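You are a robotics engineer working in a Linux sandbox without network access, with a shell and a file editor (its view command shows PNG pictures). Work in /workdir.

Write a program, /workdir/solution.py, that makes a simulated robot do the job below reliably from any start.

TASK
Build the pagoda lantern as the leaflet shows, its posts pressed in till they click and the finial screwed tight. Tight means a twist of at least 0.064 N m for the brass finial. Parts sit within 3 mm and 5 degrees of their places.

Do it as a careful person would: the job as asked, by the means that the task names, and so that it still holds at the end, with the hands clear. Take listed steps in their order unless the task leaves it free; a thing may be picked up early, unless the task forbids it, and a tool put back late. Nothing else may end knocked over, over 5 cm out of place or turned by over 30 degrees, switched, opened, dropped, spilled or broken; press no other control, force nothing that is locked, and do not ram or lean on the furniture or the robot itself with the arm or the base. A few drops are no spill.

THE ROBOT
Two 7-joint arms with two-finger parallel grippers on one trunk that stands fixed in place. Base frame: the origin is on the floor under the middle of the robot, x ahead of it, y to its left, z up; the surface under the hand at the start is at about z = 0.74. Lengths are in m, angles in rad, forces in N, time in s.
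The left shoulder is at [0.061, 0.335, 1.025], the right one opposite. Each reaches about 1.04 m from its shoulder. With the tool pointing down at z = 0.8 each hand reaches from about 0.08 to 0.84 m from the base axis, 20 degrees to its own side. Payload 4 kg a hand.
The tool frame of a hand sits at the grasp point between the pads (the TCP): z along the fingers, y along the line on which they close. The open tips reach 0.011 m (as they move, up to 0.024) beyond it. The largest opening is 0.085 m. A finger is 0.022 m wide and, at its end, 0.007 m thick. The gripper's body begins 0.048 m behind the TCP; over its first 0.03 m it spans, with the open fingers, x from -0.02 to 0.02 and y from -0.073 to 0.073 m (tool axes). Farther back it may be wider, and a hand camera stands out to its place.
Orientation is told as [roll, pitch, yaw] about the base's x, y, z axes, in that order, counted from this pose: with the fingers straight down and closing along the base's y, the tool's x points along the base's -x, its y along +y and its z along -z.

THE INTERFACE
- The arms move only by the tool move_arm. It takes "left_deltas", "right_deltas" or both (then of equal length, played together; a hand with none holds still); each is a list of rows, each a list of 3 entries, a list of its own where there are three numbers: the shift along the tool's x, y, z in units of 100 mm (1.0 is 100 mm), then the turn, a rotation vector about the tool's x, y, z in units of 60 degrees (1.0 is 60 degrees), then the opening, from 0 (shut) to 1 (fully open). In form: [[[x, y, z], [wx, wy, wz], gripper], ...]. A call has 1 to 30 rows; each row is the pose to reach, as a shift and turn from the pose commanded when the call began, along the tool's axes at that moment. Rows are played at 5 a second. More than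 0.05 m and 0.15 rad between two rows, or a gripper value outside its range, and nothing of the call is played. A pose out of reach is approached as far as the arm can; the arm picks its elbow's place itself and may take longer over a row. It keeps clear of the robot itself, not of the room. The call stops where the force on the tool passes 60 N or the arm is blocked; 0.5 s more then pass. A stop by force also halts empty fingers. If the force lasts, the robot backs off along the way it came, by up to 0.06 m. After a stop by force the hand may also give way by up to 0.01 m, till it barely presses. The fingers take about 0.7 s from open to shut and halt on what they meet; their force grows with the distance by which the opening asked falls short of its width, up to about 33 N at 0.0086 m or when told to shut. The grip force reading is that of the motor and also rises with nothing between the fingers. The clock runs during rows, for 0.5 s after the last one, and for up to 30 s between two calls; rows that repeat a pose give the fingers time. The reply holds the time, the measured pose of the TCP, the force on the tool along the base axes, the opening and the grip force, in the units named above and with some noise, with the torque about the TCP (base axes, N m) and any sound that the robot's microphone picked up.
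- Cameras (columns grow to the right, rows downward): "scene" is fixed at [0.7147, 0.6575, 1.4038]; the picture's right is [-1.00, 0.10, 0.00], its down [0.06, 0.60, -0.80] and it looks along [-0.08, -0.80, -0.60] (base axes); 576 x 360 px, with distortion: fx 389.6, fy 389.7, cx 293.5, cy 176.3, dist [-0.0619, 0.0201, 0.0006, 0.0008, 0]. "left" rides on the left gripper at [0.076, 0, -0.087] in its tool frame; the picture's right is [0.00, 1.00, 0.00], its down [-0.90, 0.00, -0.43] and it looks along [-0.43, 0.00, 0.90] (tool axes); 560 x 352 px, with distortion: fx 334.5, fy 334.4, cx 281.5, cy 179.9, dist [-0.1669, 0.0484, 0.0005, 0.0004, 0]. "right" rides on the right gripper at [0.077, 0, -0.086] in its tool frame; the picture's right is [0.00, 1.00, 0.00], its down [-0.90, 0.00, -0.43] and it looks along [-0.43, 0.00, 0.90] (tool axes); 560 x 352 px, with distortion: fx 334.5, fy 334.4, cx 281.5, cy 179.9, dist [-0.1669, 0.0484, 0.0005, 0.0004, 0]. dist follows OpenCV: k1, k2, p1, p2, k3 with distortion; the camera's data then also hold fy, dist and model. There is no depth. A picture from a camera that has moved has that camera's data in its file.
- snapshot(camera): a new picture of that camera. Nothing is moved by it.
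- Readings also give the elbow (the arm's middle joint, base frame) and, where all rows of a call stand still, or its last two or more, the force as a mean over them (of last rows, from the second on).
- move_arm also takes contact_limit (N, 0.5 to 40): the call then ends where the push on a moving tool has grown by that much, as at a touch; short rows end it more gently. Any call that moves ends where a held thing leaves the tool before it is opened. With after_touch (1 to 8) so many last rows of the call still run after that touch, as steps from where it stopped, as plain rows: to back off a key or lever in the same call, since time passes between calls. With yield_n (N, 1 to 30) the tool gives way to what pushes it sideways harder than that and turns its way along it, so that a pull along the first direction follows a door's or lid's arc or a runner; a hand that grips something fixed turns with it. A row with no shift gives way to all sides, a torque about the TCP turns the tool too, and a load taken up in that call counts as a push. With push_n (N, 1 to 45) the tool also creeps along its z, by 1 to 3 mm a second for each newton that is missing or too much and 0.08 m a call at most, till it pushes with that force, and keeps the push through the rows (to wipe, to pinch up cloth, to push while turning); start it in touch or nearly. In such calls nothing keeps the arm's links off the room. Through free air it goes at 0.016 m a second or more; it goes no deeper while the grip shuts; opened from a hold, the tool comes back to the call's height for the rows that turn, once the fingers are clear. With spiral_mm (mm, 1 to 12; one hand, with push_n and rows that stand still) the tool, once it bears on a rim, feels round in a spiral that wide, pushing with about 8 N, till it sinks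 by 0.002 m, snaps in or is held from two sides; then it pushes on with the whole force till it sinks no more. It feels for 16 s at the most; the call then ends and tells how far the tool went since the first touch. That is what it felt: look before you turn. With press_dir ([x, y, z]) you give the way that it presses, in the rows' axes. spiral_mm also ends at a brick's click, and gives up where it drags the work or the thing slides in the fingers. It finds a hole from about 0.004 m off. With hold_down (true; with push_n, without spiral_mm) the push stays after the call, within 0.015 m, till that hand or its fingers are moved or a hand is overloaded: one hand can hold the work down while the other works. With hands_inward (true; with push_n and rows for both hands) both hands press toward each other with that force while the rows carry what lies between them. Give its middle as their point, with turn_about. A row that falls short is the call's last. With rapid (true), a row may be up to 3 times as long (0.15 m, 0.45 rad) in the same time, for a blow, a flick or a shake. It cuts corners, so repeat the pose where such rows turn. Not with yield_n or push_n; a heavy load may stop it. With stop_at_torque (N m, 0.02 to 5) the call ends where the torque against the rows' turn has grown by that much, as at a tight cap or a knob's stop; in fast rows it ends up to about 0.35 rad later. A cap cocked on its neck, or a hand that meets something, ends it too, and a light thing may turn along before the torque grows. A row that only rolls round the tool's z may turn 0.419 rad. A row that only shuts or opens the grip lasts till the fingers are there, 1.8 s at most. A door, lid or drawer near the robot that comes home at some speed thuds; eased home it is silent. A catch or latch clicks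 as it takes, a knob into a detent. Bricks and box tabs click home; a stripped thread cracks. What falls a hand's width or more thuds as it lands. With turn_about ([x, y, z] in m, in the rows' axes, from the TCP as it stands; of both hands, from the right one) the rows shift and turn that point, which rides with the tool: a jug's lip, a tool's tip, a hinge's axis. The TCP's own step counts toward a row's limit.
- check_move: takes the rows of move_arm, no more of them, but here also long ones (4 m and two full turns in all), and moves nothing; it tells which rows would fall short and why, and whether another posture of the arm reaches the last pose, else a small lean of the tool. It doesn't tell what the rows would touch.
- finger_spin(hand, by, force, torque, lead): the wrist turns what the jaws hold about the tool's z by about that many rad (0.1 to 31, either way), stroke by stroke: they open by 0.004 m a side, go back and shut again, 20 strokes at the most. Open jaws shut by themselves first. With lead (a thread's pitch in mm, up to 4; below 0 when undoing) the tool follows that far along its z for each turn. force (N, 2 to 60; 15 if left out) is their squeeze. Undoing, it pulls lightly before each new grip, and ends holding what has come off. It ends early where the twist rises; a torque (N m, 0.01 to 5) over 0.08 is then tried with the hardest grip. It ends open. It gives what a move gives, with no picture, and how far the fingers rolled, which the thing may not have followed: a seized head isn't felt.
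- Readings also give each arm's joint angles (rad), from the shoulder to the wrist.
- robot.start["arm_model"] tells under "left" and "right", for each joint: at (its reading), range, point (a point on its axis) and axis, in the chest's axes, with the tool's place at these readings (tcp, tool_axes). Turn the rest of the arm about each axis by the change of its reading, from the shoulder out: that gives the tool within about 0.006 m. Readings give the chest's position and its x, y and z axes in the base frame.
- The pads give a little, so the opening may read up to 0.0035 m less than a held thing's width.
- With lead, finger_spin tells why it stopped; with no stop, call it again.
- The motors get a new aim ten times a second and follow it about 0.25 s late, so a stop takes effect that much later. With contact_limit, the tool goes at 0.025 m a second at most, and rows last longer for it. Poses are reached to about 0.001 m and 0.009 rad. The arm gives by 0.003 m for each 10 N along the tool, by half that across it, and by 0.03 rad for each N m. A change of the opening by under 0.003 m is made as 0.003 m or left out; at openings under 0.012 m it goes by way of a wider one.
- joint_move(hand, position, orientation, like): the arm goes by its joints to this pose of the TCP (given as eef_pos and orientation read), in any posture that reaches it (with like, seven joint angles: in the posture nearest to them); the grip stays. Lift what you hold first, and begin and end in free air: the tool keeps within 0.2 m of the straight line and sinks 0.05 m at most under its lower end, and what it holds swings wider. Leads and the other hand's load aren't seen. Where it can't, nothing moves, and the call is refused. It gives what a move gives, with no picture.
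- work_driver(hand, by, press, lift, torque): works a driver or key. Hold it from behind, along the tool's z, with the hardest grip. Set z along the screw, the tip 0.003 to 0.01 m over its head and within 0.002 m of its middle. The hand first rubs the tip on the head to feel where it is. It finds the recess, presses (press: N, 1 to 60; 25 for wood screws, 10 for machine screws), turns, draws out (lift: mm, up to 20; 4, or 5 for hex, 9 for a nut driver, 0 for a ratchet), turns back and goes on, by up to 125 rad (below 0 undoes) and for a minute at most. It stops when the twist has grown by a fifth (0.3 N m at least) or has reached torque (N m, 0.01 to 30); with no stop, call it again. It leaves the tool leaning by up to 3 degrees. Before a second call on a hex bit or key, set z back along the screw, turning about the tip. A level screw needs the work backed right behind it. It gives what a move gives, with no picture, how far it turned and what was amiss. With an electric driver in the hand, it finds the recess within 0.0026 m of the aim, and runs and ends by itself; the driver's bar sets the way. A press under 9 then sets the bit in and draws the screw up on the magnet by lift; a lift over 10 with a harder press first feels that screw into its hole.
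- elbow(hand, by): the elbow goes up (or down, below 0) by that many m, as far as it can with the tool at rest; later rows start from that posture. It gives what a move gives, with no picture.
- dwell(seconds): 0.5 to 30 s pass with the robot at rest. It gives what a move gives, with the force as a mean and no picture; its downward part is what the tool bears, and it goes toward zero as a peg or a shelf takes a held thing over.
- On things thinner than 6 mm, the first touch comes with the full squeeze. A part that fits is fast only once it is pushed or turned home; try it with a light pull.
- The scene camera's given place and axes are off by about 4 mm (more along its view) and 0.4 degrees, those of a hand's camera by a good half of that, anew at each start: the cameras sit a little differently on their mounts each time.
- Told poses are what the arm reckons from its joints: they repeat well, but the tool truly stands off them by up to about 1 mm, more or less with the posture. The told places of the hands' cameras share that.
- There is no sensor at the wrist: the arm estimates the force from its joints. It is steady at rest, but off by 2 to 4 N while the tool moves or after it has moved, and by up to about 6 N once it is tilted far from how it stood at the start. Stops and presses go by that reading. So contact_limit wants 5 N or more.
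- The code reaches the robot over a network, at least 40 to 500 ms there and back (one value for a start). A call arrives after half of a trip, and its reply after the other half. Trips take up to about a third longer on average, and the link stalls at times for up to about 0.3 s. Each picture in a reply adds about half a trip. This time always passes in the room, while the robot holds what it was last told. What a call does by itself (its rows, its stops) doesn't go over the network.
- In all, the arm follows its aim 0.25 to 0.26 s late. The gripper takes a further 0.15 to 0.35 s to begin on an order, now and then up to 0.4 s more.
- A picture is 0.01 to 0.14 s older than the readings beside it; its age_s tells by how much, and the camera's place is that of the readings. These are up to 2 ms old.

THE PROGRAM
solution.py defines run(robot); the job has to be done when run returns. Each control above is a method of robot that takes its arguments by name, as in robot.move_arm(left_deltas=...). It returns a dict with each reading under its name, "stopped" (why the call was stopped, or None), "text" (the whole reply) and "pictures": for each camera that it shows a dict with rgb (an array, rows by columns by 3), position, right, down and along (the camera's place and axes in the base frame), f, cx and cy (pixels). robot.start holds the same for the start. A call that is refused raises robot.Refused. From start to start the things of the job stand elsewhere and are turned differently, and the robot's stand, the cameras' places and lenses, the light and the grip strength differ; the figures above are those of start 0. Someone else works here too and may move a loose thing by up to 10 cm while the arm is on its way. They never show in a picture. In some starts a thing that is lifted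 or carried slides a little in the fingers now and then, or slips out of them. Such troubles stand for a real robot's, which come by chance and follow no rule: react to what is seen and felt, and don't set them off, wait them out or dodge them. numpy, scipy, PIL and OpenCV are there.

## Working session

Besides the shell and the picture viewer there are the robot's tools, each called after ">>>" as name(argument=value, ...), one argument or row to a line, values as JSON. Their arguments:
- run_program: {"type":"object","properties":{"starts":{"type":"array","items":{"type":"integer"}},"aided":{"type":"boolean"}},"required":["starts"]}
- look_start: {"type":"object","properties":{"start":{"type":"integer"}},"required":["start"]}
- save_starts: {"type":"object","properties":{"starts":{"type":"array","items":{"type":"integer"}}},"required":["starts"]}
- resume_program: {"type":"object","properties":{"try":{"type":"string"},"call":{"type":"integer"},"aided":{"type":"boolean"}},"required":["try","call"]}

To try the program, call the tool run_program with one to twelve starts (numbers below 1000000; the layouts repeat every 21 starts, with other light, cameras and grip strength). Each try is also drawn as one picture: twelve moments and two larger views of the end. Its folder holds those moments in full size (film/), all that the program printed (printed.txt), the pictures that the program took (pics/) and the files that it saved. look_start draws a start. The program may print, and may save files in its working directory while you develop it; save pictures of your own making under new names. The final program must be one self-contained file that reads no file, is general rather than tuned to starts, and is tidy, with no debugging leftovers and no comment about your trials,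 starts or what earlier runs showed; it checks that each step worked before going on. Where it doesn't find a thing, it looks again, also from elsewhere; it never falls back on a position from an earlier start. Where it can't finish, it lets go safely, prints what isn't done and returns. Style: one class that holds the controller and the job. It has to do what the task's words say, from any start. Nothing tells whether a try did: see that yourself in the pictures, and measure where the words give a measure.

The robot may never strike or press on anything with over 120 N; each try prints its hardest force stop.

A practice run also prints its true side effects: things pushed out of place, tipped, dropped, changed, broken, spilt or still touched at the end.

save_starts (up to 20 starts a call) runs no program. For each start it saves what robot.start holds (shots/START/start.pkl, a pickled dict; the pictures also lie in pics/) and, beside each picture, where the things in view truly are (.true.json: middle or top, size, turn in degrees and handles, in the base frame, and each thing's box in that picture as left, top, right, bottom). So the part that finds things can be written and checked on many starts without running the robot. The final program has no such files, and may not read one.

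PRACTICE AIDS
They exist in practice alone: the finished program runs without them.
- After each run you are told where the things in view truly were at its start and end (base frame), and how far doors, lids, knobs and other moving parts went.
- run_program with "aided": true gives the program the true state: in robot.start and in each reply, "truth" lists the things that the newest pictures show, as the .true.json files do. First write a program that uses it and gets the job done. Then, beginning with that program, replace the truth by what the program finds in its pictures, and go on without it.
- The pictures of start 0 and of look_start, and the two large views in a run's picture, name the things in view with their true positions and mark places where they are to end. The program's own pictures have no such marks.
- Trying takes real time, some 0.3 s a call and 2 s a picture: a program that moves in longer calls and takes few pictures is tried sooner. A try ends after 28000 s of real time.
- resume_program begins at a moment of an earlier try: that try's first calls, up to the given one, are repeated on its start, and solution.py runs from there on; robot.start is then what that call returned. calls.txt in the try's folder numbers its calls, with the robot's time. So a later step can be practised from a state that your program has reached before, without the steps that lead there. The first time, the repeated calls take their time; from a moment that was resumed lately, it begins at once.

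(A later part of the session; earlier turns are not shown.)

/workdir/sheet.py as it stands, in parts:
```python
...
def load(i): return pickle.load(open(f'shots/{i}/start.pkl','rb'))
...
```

View /workdir/view/sheet_scene_0.png

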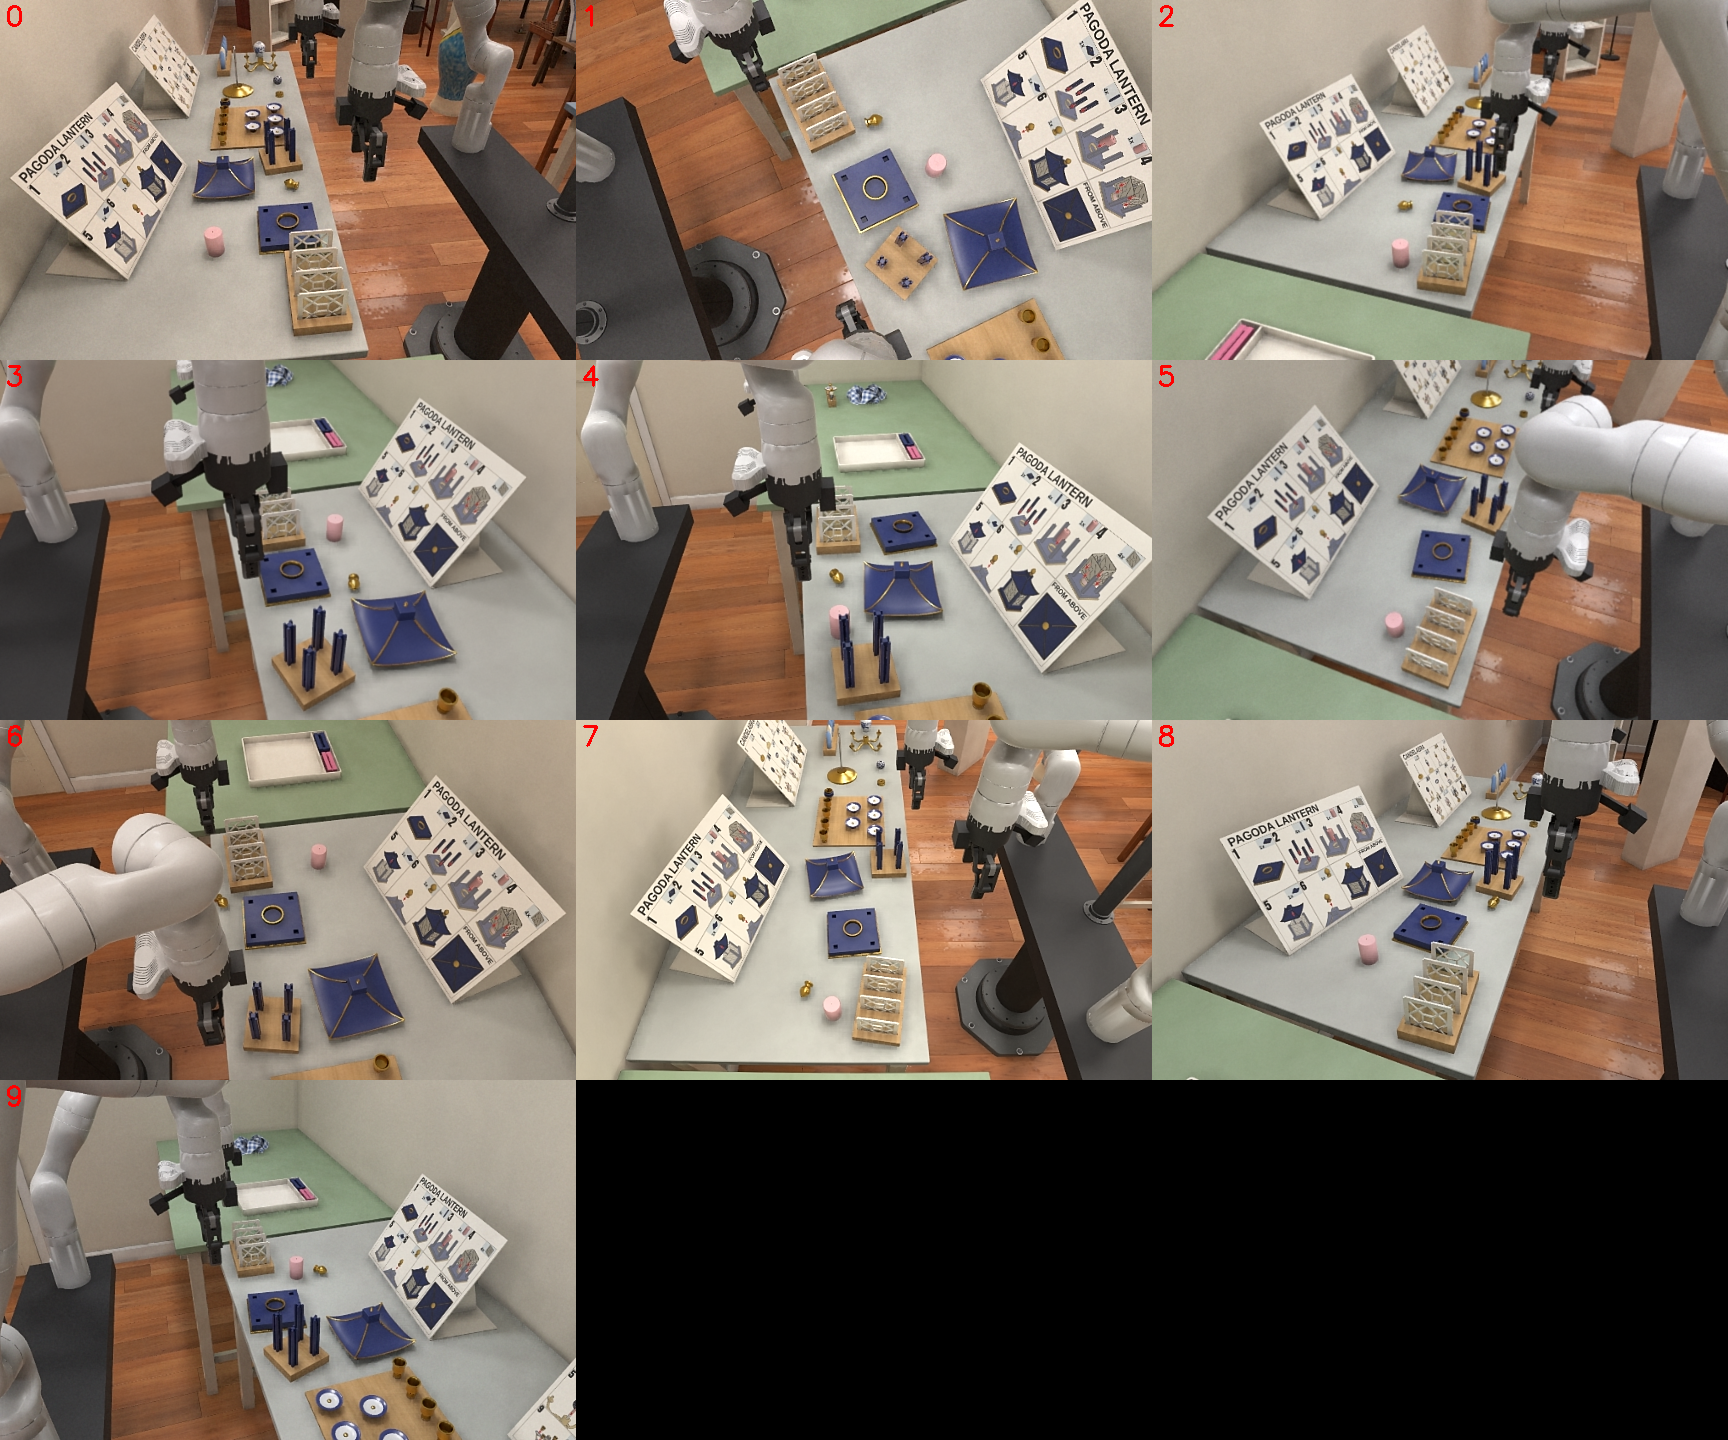

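View /workdir/view/sheet_scene_1.png

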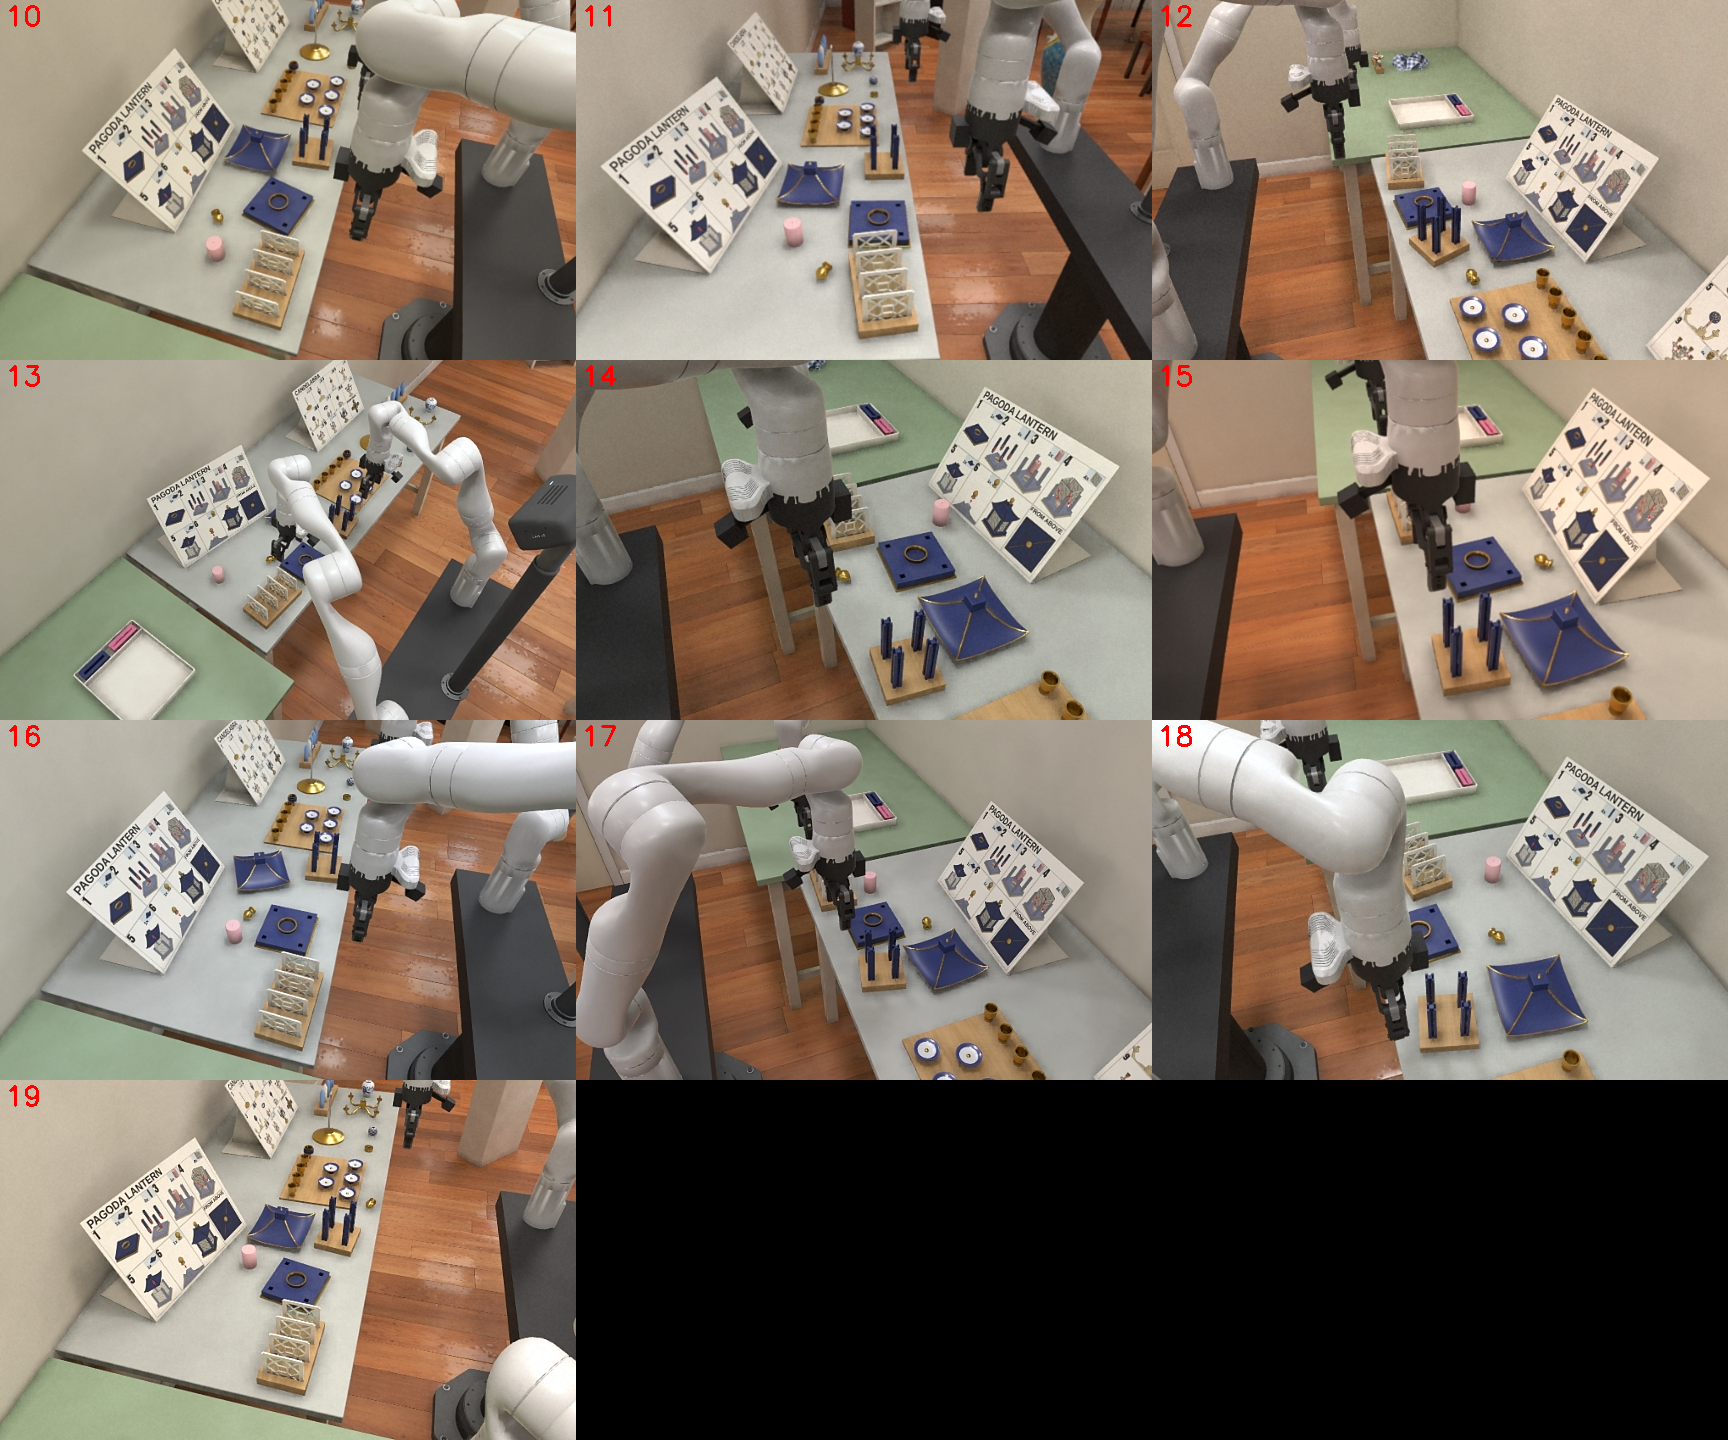

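```bash
cd /workdir; mkdir -p dev; cat > dev/base.py <<'E'
import numpy as np, cv2, pickle
from scipy.spatial.transform import Rotation as Rot
DOWN = np.diag([-1.0, 1.0, -1.0])
def rpy(r=0,p=0,y=0): return Rot.from_euler('xyz',[r,p,y]).as_matrix() @ DOWN
class B:
    def __init__(s, robot):
        s.r=robot; s.last=robot.start; s.grip={'left':1.0,'right':1.0}; s.n=0
        s.truth=robot.start.get('truth')
    def pose(s,h):
        return np.array(s.last[h+'_eef_pos']), rpy(*s.last[h+'_orientation'])
    def rows(s,h,p,R,g,step=0.045,astep=0.14):
        p0,R0=s.pose(h)
        d=R0.T@(np.array(p)-p0); w=Rot.from_matrix(R0.T@R).as_rotvec()
        n=max(1,int(np.ceil(max(np.linalg.norm(d)/step,np.linalg.norm(w)/astep))))
        return [[list(d*k/n*10),list(w*k/n/(np.pi/3)),g] for k in range(1,n+1)]
    def go(s,h,p,R=None,g=None,step=0.045,astep=0.14,extra=0,**kw):
        if g is not None: s.grip[h]=g
        if R is None: R=s.pose(h)[1]
        while True:
            rows=s.rows(h,p,R,s.grip[h],step,astep)
            rows+= [rows[-1]]*extra
            s.last=s.r.move_arm(**{h+'_deltas':rows[:30]},**kw)
            if len(rows)<=30 or s.last['stopped']: break
        return s.last
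    def snap(s,h,name):
        r=s.r.snapshot(camera=h)
        pic=r['pictures'][h]
        pickle.dump({'pic':pic,'last':{k:v for k,v in s.last.items() if k!='pictures'},'truth':r.get('truth')},open(name+'.pkl','wb'))
        cv2.imwrite(name+'.png',pic['rgb'][:,:,::-1])
        return pic
    def look(s,h,target,dist,yaw=0,pitch=0,name=None):
        R=rpy(0,pitch,yaw)
        along=R@np.array([-0.43,0,0.9]); along/=np.linalg.norm(along)
        cam=np.array(target)-dist*along
        p=cam-R@np.array([0.076,0,-0.087])
        s.go(h,p,R,extra=1)
        print(name,'want',p.round(3),'got',s.last[h+'_eef_pos'],s.last['stopped'])
        return s.snap(h,name)
    def thing(s,name): return [t for t in s.truth if t['name']==name]
E
cat > dev/e1.py <<'E'
def run(robot):
    b=B(robot)
    print(robot.start['truth'])
    r=b.go('left',[0.6,0.05,1.05],rpy(0,-0.5,0))
    print(r['text']); print(r.keys(), r['pictures'].keys())
    b.snap('left','leaf0')
    b.go('left',[0.75,0.05,1.0],rpy(0,-0.5,0))
    b.snap('left','leaf1')
    r=robot.snapshot(camera='scene'); print(r['text'], r.keys())
    r=robot.check_move(left_deltas=[[[0,0,0.1],[0,0,0],1]]); print(r)
E
cat dev/base.py dev/e1.py > solution.py
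```

```text
(no output)
```

>>> run_program(
  starts=[0],
  aided=true,
)

```text
start 0: the program ran to its end; ended at 3 s after 6 calls; force stops 0; side effects: none; picture: runs/003_start0/film.png
truly, at the start (base frame, m): lantern plinth middle [0.663, -0.011, 0.756], turned -179.0 degrees; fretwork pane middle [0.623, 0.248, 0.793], turned 0.0 degrees; fretwork pane middle [0.623, 0.198, 0.793], turned 0.0 degrees; fretwork pane middle [0.624, 0.148, 0.793], turned 0.0 degrees; fretwork pane middle [0.624, 0.098, 0.793], turned 0.0 degrees; pink votive middle [0.832, 0.041, 0.77], turned 165.0 degrees; pagoda roof middle [0.82, -0.215, 0.784], turned -90.0 degrees; grooved post middle [0.627, -0.272, 0.808], turned -82.0 degrees; grooved post middle [0.636, -0.331, 0.808], turned -82.0 degrees; grooved post middle [0.695, -0.323, 0.808], turned -82.0 degrees; grooved post middle [0.686, -0.263, 0.808], turned -82.0 degrees; brass finial middle [0.641, -0.173, 0.754], turned 152.0 degrees; drip pan middle [0.66, -0.438, 0.765], turned -90.0 degrees; post block middle [0.661, -0.297, 0.751], turned -82.0 degrees; pane block middle [0.623, 0.173, 0.753], turned -90.0 degrees; drip pan middle [0.66, -0.525, 0.765], turned -90.0 degrees
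truly, at the end (base frame, m): lantern plinth middle [0.663, -0.011, 0.756], turned -179.0 degrees; fretwork pane middle [0.623, 0.248, 0.793], turned 0.0 degrees; fretwork pane middle [0.623, 0.198, 0.793], turned 0.0 degrees; fretwork pane middle [0.624, 0.148, 0.793], turned 0.0 degrees; fretwork pane middle [0.624, 0.098, 0.793], turned 0.0 degrees; pink votive middle [0.832, 0.041, 0.77], turned 165.0 degrees; pagoda roof middle [0.82, -0.215, 0.784], turned -90.0 degrees; grooved post middle [0.627, -0.272, 0.808], turned -82.0 degrees; grooved post middle [0.636, -0.331, 0.808], turned -82.0 degrees; grooved post middle [0.695, -0.323, 0.808], turned -82.0 degrees; grooved post middle [0.686, -0.263, 0.808], turned -82.0 degrees; brass finial middle [0.641, -0.173, 0.754], turned 152.0 degrees; drip pan middle [0.66, -0.438, 0.765], turned -90.0 degrees; post block middle [0.661, -0.297, 0.751], turned -82.0 degrees; drip pan middle [0.66, -0.525, 0.765], turned -90.0 degrees; pane block middle [0.623, 0.173, 0.753], turned -90.0 degrees
t axes', 'truth', 'pictures']) dict_keys([])
taken dict_keys(['stopped', 'text', 'taken', 'truth', 'pictures'])
{'stopped': None, 'text': 'every row is in reach', 'every row is in reach': '', 'truth': [{'name': 'lantern plinth', 'centre': [0.663, -0.011, 0.756], 'size': [0.144, 0.144, 0.033], 'yaw': -179.0, 'tilt': 0, 'foot_top_z': [0.74, 0.773]}, {'name': 'fretwork pane', 'centre': [0.623, 0.248, 0.793], 'size': [0.091, 0.003, 0.094], 'yaw': 0.0, 'tilt': 0, 'foot_top_z': [0.746, 0.84]}, {'name': 'fretwork pane', 'centre': [0.623, 0.198, 0.793], 'size': [0.091, 0.003, 0.094], 'yaw': 0.0, 'tilt': 0, 'foot_top_z': [0.746, 0.84]}, {'name': 'fretwork pane', 'centre': [0.624, 0.148, 0.793], 'size': [0.091, 0.003, 0.094], 'yaw': 0.0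, 'tilt': 0, 'foot_top_z': [0.746, 0.84]}, {'name': 'fretwork pane', 'centre': [0.624, 0.098, 0.793], 'size': [0.091, 0.003, 0.094], 'yaw': 0.0, 'tilt': 0, 'foot_top_z': [0.746, 0.84]}, {'name': 'pink votive', 'centre': [0.832, 0.041, 0.77], 'size': [0.04, 0.04, 0.06], 'yaw': 165.0, 'tilt': 0, 'foot_top_z': [0.74, 0.8]}, {'name': 'pagoda roof', 'centre': [0.82, -0.215, 0.784], 'size': [0.16, 0.16, 0.089], 'yaw': -90.0, 'tilt': 0, 'foot_top_z': [0.74, 0.829]}, {'name': 'grooved post', 'centre': [0.627, -0.272, 0.808], 'size': [0.016, 0.016, 0.117], 'yaw': -82.0, 'tilt': 0, 'foot_top_z': [0.75, 0.867]}, {'name': 'grooved post', 'centre': [0.636, -0.331, 0.808], 'size': [0.016, 0.016, 0.117], 'yaw': -82.0, 'tilt': 0, 'foot_top_z': [0.75, 0.867]}, {'name': 'grooved post', 'centre': [0.695, -0.323, 0.808], 'size': [0.016, 0.016, 0.117], 'yaw': -82.0, 'tilt': 0, 'foot_top_z': [0.75, 0.867]}, {'name': 'grooved post', 'centre': [0.686, -0.263, 0.808], 'size': [0.016, 0.016, 0.117], 'yaw': -82.0, 'tilt': 0, 'foot_top_z': [0.75, 0.867]}, {'name': 'brass finial', 'centre': [0.641, -0.173, 0.754], 'size': [0.027, 0.027, 0.04], 'yaw': 152.0, 'tilt': 85, 'foot_top_z': [0.739, 0.769]}, {'name': 'drip pan', 'centre': [0.66, -0.438, 0.765], 'size': [0.056, 0.053, 0.01], 'yaw': -90.0, 'tilt': 0, 'foot_top_z': [0.76, 0.77]}, {'name': 'post block', 'centre': [0.661, -0.297, 0.751], 'size': [0.11, 0.11, 0.022], 'yaw': -82.0, 'tilt': 0, 'foot_top_z': [0.74, 0.762]}, {'name': 'drip pan', 'centre': [0.66, -0.525, 0.765], 'size': [0.056, 0.053, 0.01], 'yaw': -90.0, 'tilt': 0, 'foot_top_z': [0.76, 0.77]}, {'name': 'pane block', 'centre': [0.623, 0.173, 0.753], 'size': [0.19, 0.11, 0.026], 'yaw': -90.0, 'tilt': 0, 'foot_top_z': [0.74, 0.766]}], 'pictures': {}}
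```

```bash
cd /workdir; ls -R runs/003_start0; cat runs/003_start0/calls.txt; cut -c1-1500 runs/003_start0/printed.txt | tail -32 | head -29; python3 -c "
import cv2,numpy as np
a=[cv2.resize(cv2.imread(f'runs/003_start0/leaf{i}.png'),None,fx=2,fy=2,interpolation=cv2.INTER_CUBIC) for i in range(2)]
cv2.imwrite('view/a.png',np.vstack(a))"
```

```text
runs/003_start0:
calls.txt
film
film.png
leaf0.pkl
leaf0.png
leaf1.pkl
leaf1.png
pics
printed.txt
solution.py

runs/003_start0/film:
00_0s.png
01_0s.png
02_0s.png
03_3s.png
04_3s.png
05_3s.png
06_3s.png
07_3s.png
08_3s.png
09_3s.png
10_3s.png
11_3s.png

runs/003_start0/pics:
000_left.json
000_left.png
000_right.json
000_right.png
000_scene.json
000_scene.png
002_left.json
002_left.png
004_left.json
004_left.png
005_scene.json
005_scene.png
1 1.4 s move_arm
2 1.5 s snapshot
3 2.9 s move_arm
4 3.0 s snapshot
5 3.1 s snapshot
6 3.3 s check_move
[{'name': 'lantern plinth', 'centre': [0.663, -0.011, 0.756], 'size': [0.144, 0.144, 0.033], 'yaw': -179.0, 'tilt': 0, 'foot_top_z': [0.74, 0.773]}, {'name': 'fretwork pane', 'centre': [0.623, 0.248, 0.793], 'size': [0.091, 0.003, 0.094], 'yaw': 0.0, 'tilt': 0, 'foot_top_z': [0.746, 0.84]}, {'name': 'fretwork pane', 'centre': [0.623, 0.198, 0.793], 'size': [0.091, 0.003, 0.094], 'yaw': 0.0, 'tilt': 0, 'foot_top_z': [0.746, 0.84]}, {'name': 'fretwork pane', 'centre': [0.624, 0.148, 0.793], 'size': [0.091, 0.003, 0.094], 'yaw': 0.0, 'tilt': 0, 'foot_top_z': [0.746, 0.84]}, {'name': 'fretwork pane', 'centre': [0.624, 0.098, 0.793], 'size': [0.091, 0.003, 0.094], 'yaw': 0.0, 'tilt': 0, 'foot_top_z': [0.746, 0.84]}, {'name': 'pink votive', 'centre': [0.832, 0.041, 0.77], 'size': [0.04, 0.04, 0.06], 'yaw': 165.0, 'tilt': 0, 'foot_top_z': [0.74, 0.8]}, {'name': 'pagoda roof', 'centre': [0.82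, -0.215, 0.784], 'size': [0.16, 0.16, 0.089], 'yaw': -90.0, 'tilt': 0, 'foot_top_z': [0.74, 0.829]}, {'name': 'grooved post', 'centre': [0.627, -0.272, 0.808], 'size': [0.016, 0.016, 0.117], 'yaw': -82.0, 'tilt': 0, 'foot_top_z': [0.75, 0.867]}, {'name': 'grooved post', 'centre': [0.636, -0.331, 0.808], 'size': [0.016, 0.016, 0.117], 'yaw': -82.0, 'tilt': 0, 'foot_top_z': [0.75, 0.867]}, {'name': 'grooved post', 'centre': [0.695, -0.323, 0.808], 'size': [0.016, 0.016, 0.117], 'yaw': -82.0, 'tilt': 0, 'foot_top_z': [0.75, 0.867]}, {'name': 'grooved post', 'centre': [0.686, -0.263, 0.808], 'size':
time_s: 1.4
left_eef_pos: [0.6002, 0.0507, 1.0503]
left_orientation: [0.0, -0.501, 0.004]
left_contact_force: [-0.9, 1.8, 1.3]
left_torque: [-0.14, -0.1, -0.01]
left_opening: 0.0851
left_grip_force: 0.0
left_joint angles: [0.36, 0.473, -0.41, 1.391, 0.606, 0.986, 2.187]
left_elbow: [0.24, 0.269, 1.4]
right_eef_pos: [0.5724, -0.3732, 1.0012]
right_orientation: [-0.002, 0.0, -0.002]
right_contact_force: [-0.8, -0.4, 0.0]
right_torque: [0.03, -0.13, 0.01]
right_opening: 0.0851
right_grip_force: 0.1
right_joint angles: [0.412, 0.63, 0.911, 1.325, -0.489, 1.415, -2.669]
right_elbow: [0.294, -0.236, 1.3619]
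left joints allow a turn about the tool's z of: [1.047, -6.283]
chest position: [-0.0001, 0.0003, 1.0249]
chest axes: [[1.0, 0.0, 0.0], [0.0, 1.0, 0.0], [0.0, 0.0, 1.0]]
dict_keys(['stopped', 'text', 'time_s', 'left_eef_pos', 'left_orientation', 'left_contact_force', 'left_torque', 'left_opening', 'left_grip_force', 'left_joint angles', 'left_elbow', 'right_eef_pos', 'right_orientation', 'right_contact_force', 'right_torque', 'right_opening', 'right_grip_force', 'right_joint angles', 'right_elbow', "left joints allow a turn about the tool's z of", 'chest position', 'chest axes', 'truth', 'pictures']) dict_keys([])
taken dict_keys(['stopped', 'text', 'taken', 'truth', 'pictures'])
{'stopped': None, 'text': 'every row is in reach', 'every row is in reach': '', 'truth': [{'name': 'lantern plinth', 'centre': [0.663, -0.011, 0.756], 'size': [0.144, 0.144, 0.033], 'yaw': -179.0, 'tilt': 0, 'foot_top_z': [0.74, 0.773]}, {'name': 'fretwork pane', 'centre': [0.623, 0.248, 0.793], 'size': [0.091, 0.003, 0.094], 'yaw': 0.0, 'tilt': 0, 'foot_top_z': [0.746, 0.84]}, {'name': 'fretwork pane', 'centre': [0.623, 0.198, 0.793], 'size': [0.091, 0.003, 0.094], 'yaw': 0.0, 'tilt': 0, 'foot_top_z': [0.746, 0.84]}, {'name': 'fretwork pane', 'centre': [0.624, 0.148, 0.793], 'size': [0.091, 0.003, 0.094], 'yaw': 0.0, 'tilt': 0, 'foot_top_z': [0.746, 0.84]}, {'name': 'fretwork pane', 'centre': [0.624, 0.098, 0.793], 'size': [0.091, 0.003, 0.094], 'yaw': 0.0, 'tilt': 0, 'foot_top_z': [0.746, 0.84]}, {'name': 'pink votive', 'centre': [0.832, 0.041, 0.77], 'size': [0.04, 0.04, 0.06], 'yaw': 165.0, 'tilt': 0, 'foot_top_z': [0.74, 0.8]}, {'name': 'pagoda roof', 'centre': [0.82, -0.215, 0.784], 'size': [0.16, 0.16, 0.089], 'yaw': -90.0, 'tilt': 0, 'foot_top_z': [0.74, 0.829]}, {'name': 'grooved post',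 'centre': [0.627, -0.272, 0.808], 'size': [0.016, 0.016, 0.117], 'yaw': -82.0, 'tilt': 0, 'foot_top_z': [0.75, 0.867]}, {'name': 'grooved post', 'centre': [0.636, -0.331, 0.808], 'size': [0.016, 0.016, 0.117], 'yaw': -82.0, 'tilt': 0, 'foot_top_z': [0.75, 0.867]}, {'name': 'grooved post', 'centre': [0.695, -0.323, 0.808], 'size': [0.016, 0.016, 0.117], 'yaw': -82.0, 'tilt': 0, 'foot_t
```

View /workdir/view/a.png

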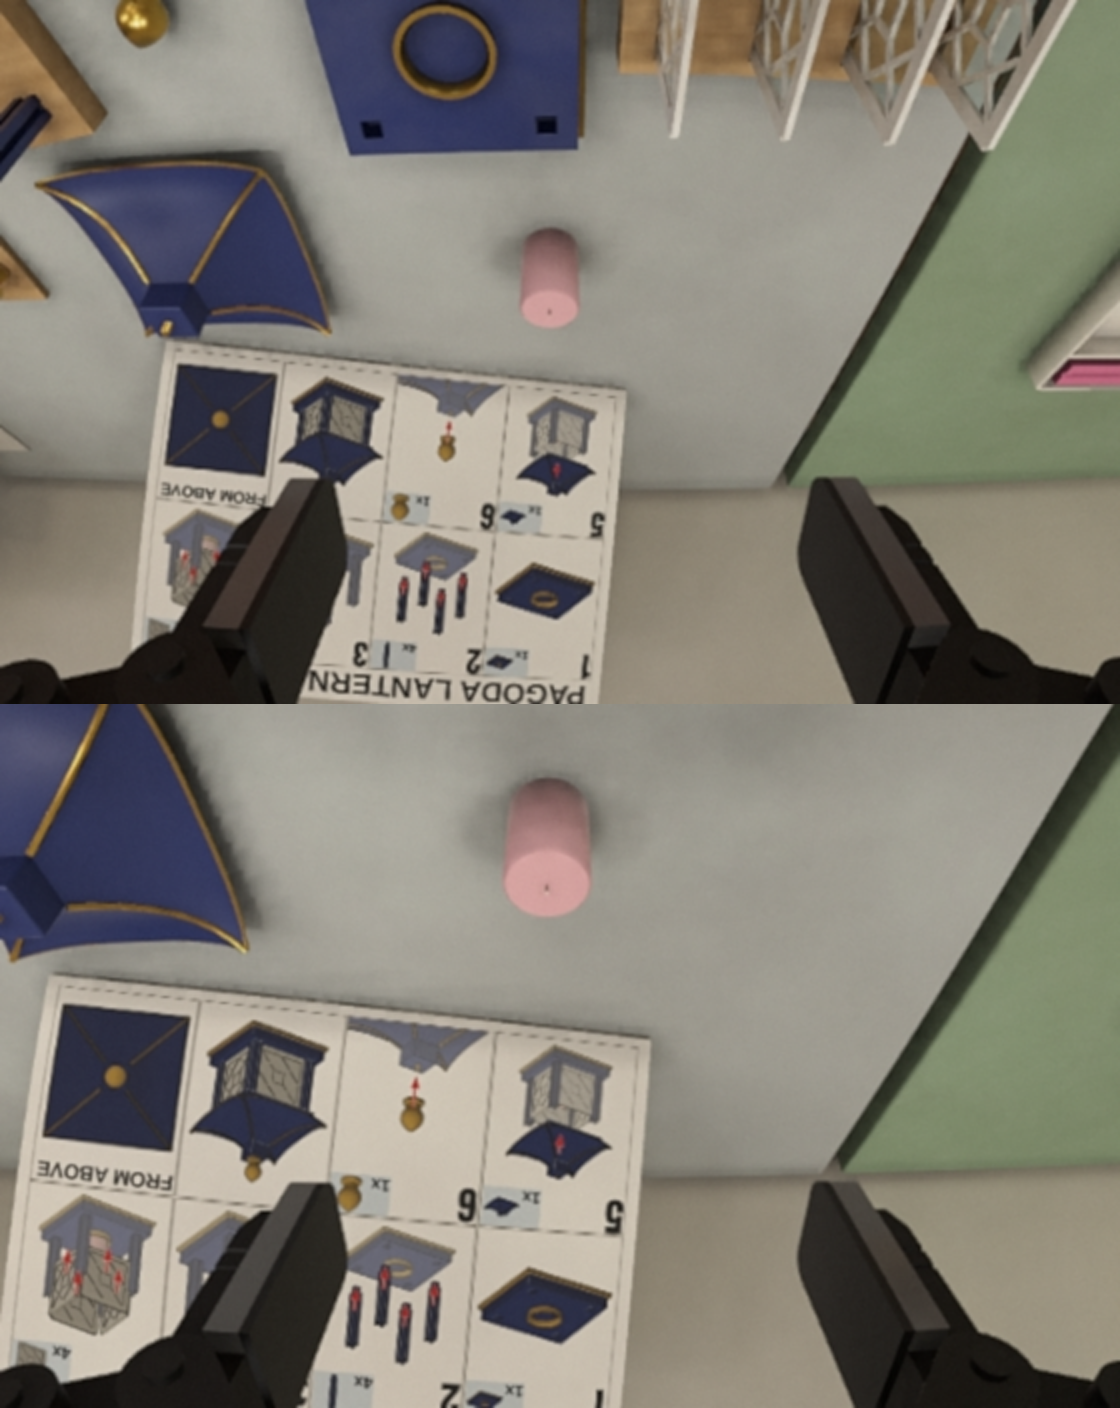

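```bash
cd /workdir; cat > dev/cam.py <<'E'
import numpy as np, cv2, pickle
def K(p): return np.array([[p['f'],0,p['cx']],[0,p.get('fy',p['f']),p['cy']],[0,0,1.]])
def axes(p): return np.array([p['right'],p['down'],p['along']],float)
def proj(p,X):
    X=np.asarray(X,float).reshape(-1,3)
    c=(X-p['position'])@axes(p).T
    return cv2.projectPoints(c,np.zeros(3),np.zeros(3),K(p),np.array(p['dist'],float))[0].reshape(-1,2)
def rays(p,uv):
    n=cv2.undistortPointsIter(np.asarray(uv,float).reshape(-1,1,2),K(p),np.array(p['dist'],float),None,None,(3,40,1e-9)).reshape(-1,2)
    return np.c_[n,np.ones(len(n))]@axes(p)
def onz(p,uv,z):
    r=rays(p,uv); t=(z-p['position'][2])/r[:,2]
    return p['position']+r*t[:,None]
def tri(obs):
    A=np.zeros((3,3));b=np.zeros(3)
    for p,uv in obs:
        r=rays(p,[uv])[0]; r/=np.linalg.norm(r); M=np.eye(3)-np.outer(r,r); A+=M; b+=M@p['position']
    return np.linalg.solve(A,b)
def L(f): return pickle.load(open(f,'rb'))
E
python3 - <<'E'
import sys; sys.path.insert(0,'dev')
from cam import *
p=L('runs/003_start0/leaf1.pkl')['pic']; q=L('runs/003_start0/leaf0.pkl')['pic']; s=L('shots/0/start.pkl')['pictures']['scene']
print(onz(p,[[24,136],[324,167]],0.742))
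print(onz(s,[[127,280]],0.742))
print(tri([(p,(311,260)),(q,(306,269))]))
print(tri([(p,(14,239)),(q,(78,249))]))
print(tri([(q,(300,352)),(s,(12,178))]))
E
```

```text
[[ 0.94429538 -0.31192268  0.742     ]
 [ 1.0211232   0.10979399  0.742     ]]
[[1.01558463 0.10977175 0.742     ]]
[0.9315695  0.08051    0.92252456]
[ 0.99897216 -0.30030694  0.87287203]
[1.15484042 0.08571539 1.00353258]
```

```bash
cd /workdir; cat > dev/e1.py <<'E'
def run(robot):
    b=B(robot)
    b.go('right',[0.45,-0.5,1.05])
    A=np.array([1.021,0.11,0.742]); Bq=np.array([0.944,-0.312,0.742]); up=np.array([0.47,-0.085,0.88])
    for k,(f,h) in enumerate([(0.125,0.19),(0.375,0.19),(0.625,0.19),(0.875,0.19),(0.875,0.06),(0.625,0.06),(0.375,0.06),(0.125,0.06)]):
        b.look('left',A+(Bq-A)*f+up*(h+0.04),0.2,yaw=-0.18,pitch=-0.5,name=f'leaf{k}')
    b.go('left',[0.7,0.05,1.05],rpy())
    c=np.array(b.thing('lantern plinth')[0]['centre'])
    b.look('left',c+[0.03,0,0.017],0.2,pitch=0.3,name='plinth0')
    b.look('left',c+[-0.04,-0.05,0.017],0.135,pitch=0.0,name='plinth1')
    b.look('left',c+[0.07,-0.05,0.017],0.135,pitch=0.3,name='plinth2')
    b.look('left',c+[0.03,0,0.017],0.22,pitch=-0.4,name='plinth3')
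    b.go('left',[0.6,0.1,1.0],rpy())
    b.look('left',[0.623,0.098,0.83],0.2,yaw=1.2,pitch=-0.5,name='pane0')
    b.look('left',[0.66,0.125,0.84],0.17,yaw=0,pitch=0.3,name='pane1')
    b.go('left',[0.5,0.4,1.05],rpy())
    b.look('right',[0.68,-0.297,0.867],0.17,pitch=0.3,name='post0')
    b.look('right',[0.64,-0.272,0.867],0.135,pitch=0.3,name='post1')
    b.look('right',[0.66,-0.297,0.867],0.17,pitch=-0.4,name='post2')
    b.go('right',[0.65,-0.17,0.95],rpy())
    b.look('right',[0.66,-0.173,0.754],0.16,pitch=0.0,name='fin0')
    b.go('right',[0.65,-0.17,0.95],rpy())
    b.look('right',[0.85,-0.215,0.82],0.2,pitch=0.2,name='roof0')
    b.look('right',[0.83,-0.215,0.83],0.15,pitch=-0.3,name='roof1')
E
cat dev/base.py dev/e1.py > solution.py
cat > dev/mont.py <<'E'
import cv2,numpy as np,sys
# usage: mont.py out scale cols [rot] files...
out=sys.argv[1]; sc=float(sys.argv[2]); cols=int(sys.argv[3]); fs=sys.argv[4:]
rot=fs[0]=='rot'
if rot: fs=fs[1:]
ims=[]
for f in fs:
    im=cv2.imread(f)
    if rot: im=im[::-1,::-1].copy()
    im=cv2.resize(im,None,fx=sc,fy=sc,interpolation=cv2.INTER_CUBIC if sc>=1 else cv2.INTER_AREA)
    if ims and im.shape!=ims[0].shape: im=cv2.resize(im,ims[0].shape[1::-1])
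    cv2.putText(im,f.split('/')[-1][:-4],(5,16),0,0.5,(0,0,255),1); ims.append(im)
while len(ims)%cols: ims.append(np.zeros_like(ims[0]))
cv2.imwrite(out,np.vstack([np.hstack(ims[i:i+cols]) for i in range(0,len(ims),cols)]))
E
```

```text
(no output)
```

>>> run_program(
  starts=[0],
  aided=true,
)

```text
start 0: the program ran to its end; ended at 50 s after 46 calls; force stops 0; side effects: none; picture: runs/004_start0/film.png
truly, at the start (base frame, m): lantern plinth middle [0.663, -0.011, 0.756], turned -179.0 degrees; fretwork pane middle [0.623, 0.248, 0.793], turned 0.0 degrees; fretwork pane middle [0.623, 0.198, 0.793], turned 0.0 degrees; fretwork pane middle [0.624, 0.148, 0.793], turned 0.0 degrees; fretwork pane middle [0.624, 0.098, 0.793], turned 0.0 degrees; pink votive middle [0.832, 0.041, 0.77], turned 165.0 degrees; pagoda roof middle [0.82, -0.215, 0.784], turned -90.0 degrees; grooved post middle [0.627, -0.272, 0.808], turned -82.0 degrees; grooved post middle [0.636, -0.331, 0.808], turned -82.0 degrees; grooved post middle [0.695, -0.323, 0.808], turned -82.0 degrees; grooved post middle [0.686, -0.263, 0.808], turned -82.0 degrees; brass finial middle [0.641, -0.173, 0.754], turned 152.0 degrees; drip pan middle [0.66, -0.438, 0.765], turned -90.0 degrees; post block middle [0.661, -0.297, 0.751], turned -82.0 degrees; pane block middle [0.623, 0.173, 0.753], turned -90.0 degrees; drip pan middle [0.66, -0.525, 0.765], turned -90.0 degrees
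truly, at the end (base frame, m): lantern plinth middle [0.663, -0.011, 0.756], turned -179.0 degrees; fretwork pane middle [0.623, 0.248, 0.793], turned 0.0 degrees; fretwork pane middle [0.623, 0.198, 0.793], turned 0.0 degrees; fretwork pane middle [0.624, 0.148, 0.793], turned 0.0 degrees; fretwork pane middle [0.624, 0.098, 0.793], turned 0.0 degrees; pink votive middle [0.832, 0.041, 0.77], turned 165.0 degrees; pagoda roof middle [0.82, -0.215, 0.784], turned -90.0 degrees; grooved post middle [0.627, -0.272, 0.808], turned -82.0 degrees; grooved post middle [0.636, -0.331, 0.808], turned -82.0 degrees; grooved post middle [0.695, -0.323, 0.808], turned -82.0 degrees; grooved post middle [0.686, -0.263, 0.808], turned -82.0 degrees; brass finial middle [0.641, -0.173, 0.754], turned 152.0 degrees; plain brass cup middle [0.835, -0.405, 0.771], turned -90.0 degrees; post block middle [0.661, -0.297, 0.751], turned -82.0 degrees; lantern leaflet middle [1.069, -0.115, 0.873], turned -101.0 degrees; drip pan middle [0.66, -0.438, 0.765], turned -90.0 degrees
leaf0 want [1.067 0.047 1.022] got [0.7548, 0.0785, 1.0132] None
leaf1 want [ 1.047 -0.058  1.022] got [0.7567, 0.0771, 1.0133] None
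leaf2 want [ 1.028 -0.164  1.022] got [0.7585, 0.0749, 1.0127] None
leaf3 want [ 1.009 -0.269  1.022] got [0.7604, 0.0723, 1.0126] None
leaf4 want [ 0.948 -0.258  0.907] got [0.7636, 0.064, 1.0086] None
leaf5 want [ 0.967 -0.153  0.907] got [0.769, 0.0572, 1.0037] None
leaf6 want [ 0.986 -0.047  0.907] got [0.7758, 0.0538, 0.9991] None
leaf7 want [1.005 0.058 0.907] got [0.7837, 0.0543, 0.9948] None
plinth0 want [ 0.711 -0.011  0.865] got [0.7698, 0.0531, 0.9945] None
plinth1 want [ 0.641 -0.061  0.808] got [0.6402, -0.0617, 0.8088] None
plinth2 want [ 0.76  -0.061  0.801] got [0.66, -0.0607, 0.8069] None
plinth3 want [ 0.632 -0.011  0.868] got [0.6336, -0.011, 0.8689] None
pane0 want [0.604 0.048 0.907] got [0.6027, 0.048, 0.9059] None
pane1 want [0.682 0.125 0.903] got [0.6722, 0.1151, 0.9027] None
post0 want [ 0.702 -0.297  0.93 ] got [0.6765, -0.3165, 0.9412] None
post1 want [ 0.667 -0.272  0.895] got [0.6668, -0.2721, 0.8951] None
post2 want [ 0.637 -0.297  0.929] got [0.637, -0.2969, 0.9292] None
fin0 want [ 0.667 -0.173  0.811] got [0.6676, -0.1741, 0.8106] None
roof0 want [ 0.859 -0.215  0.914] got [0.7043, -0.1815, 0.9409] None
roof1 want [ 0.827 -0.215  0.88 ] got [0.8268, -0.2145, 0.8801] None
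```

```bash
cd /workdir; R=runs/004_start0; python3 dev/mont.py view/a.png 1.5 2 rot $R/plinth1.png $R/plinth2.png $R/plinth3.png $R/pane0.png $R/pane1.png $R/fin0.png;  python3 dev/mont.py view/b.png 1.5 2 rot $R/post0.png $R/post1.png $R/post2.png $R/roof0.png $R/roof1.png $R/leaf3.png
```

```text
(no output)
```

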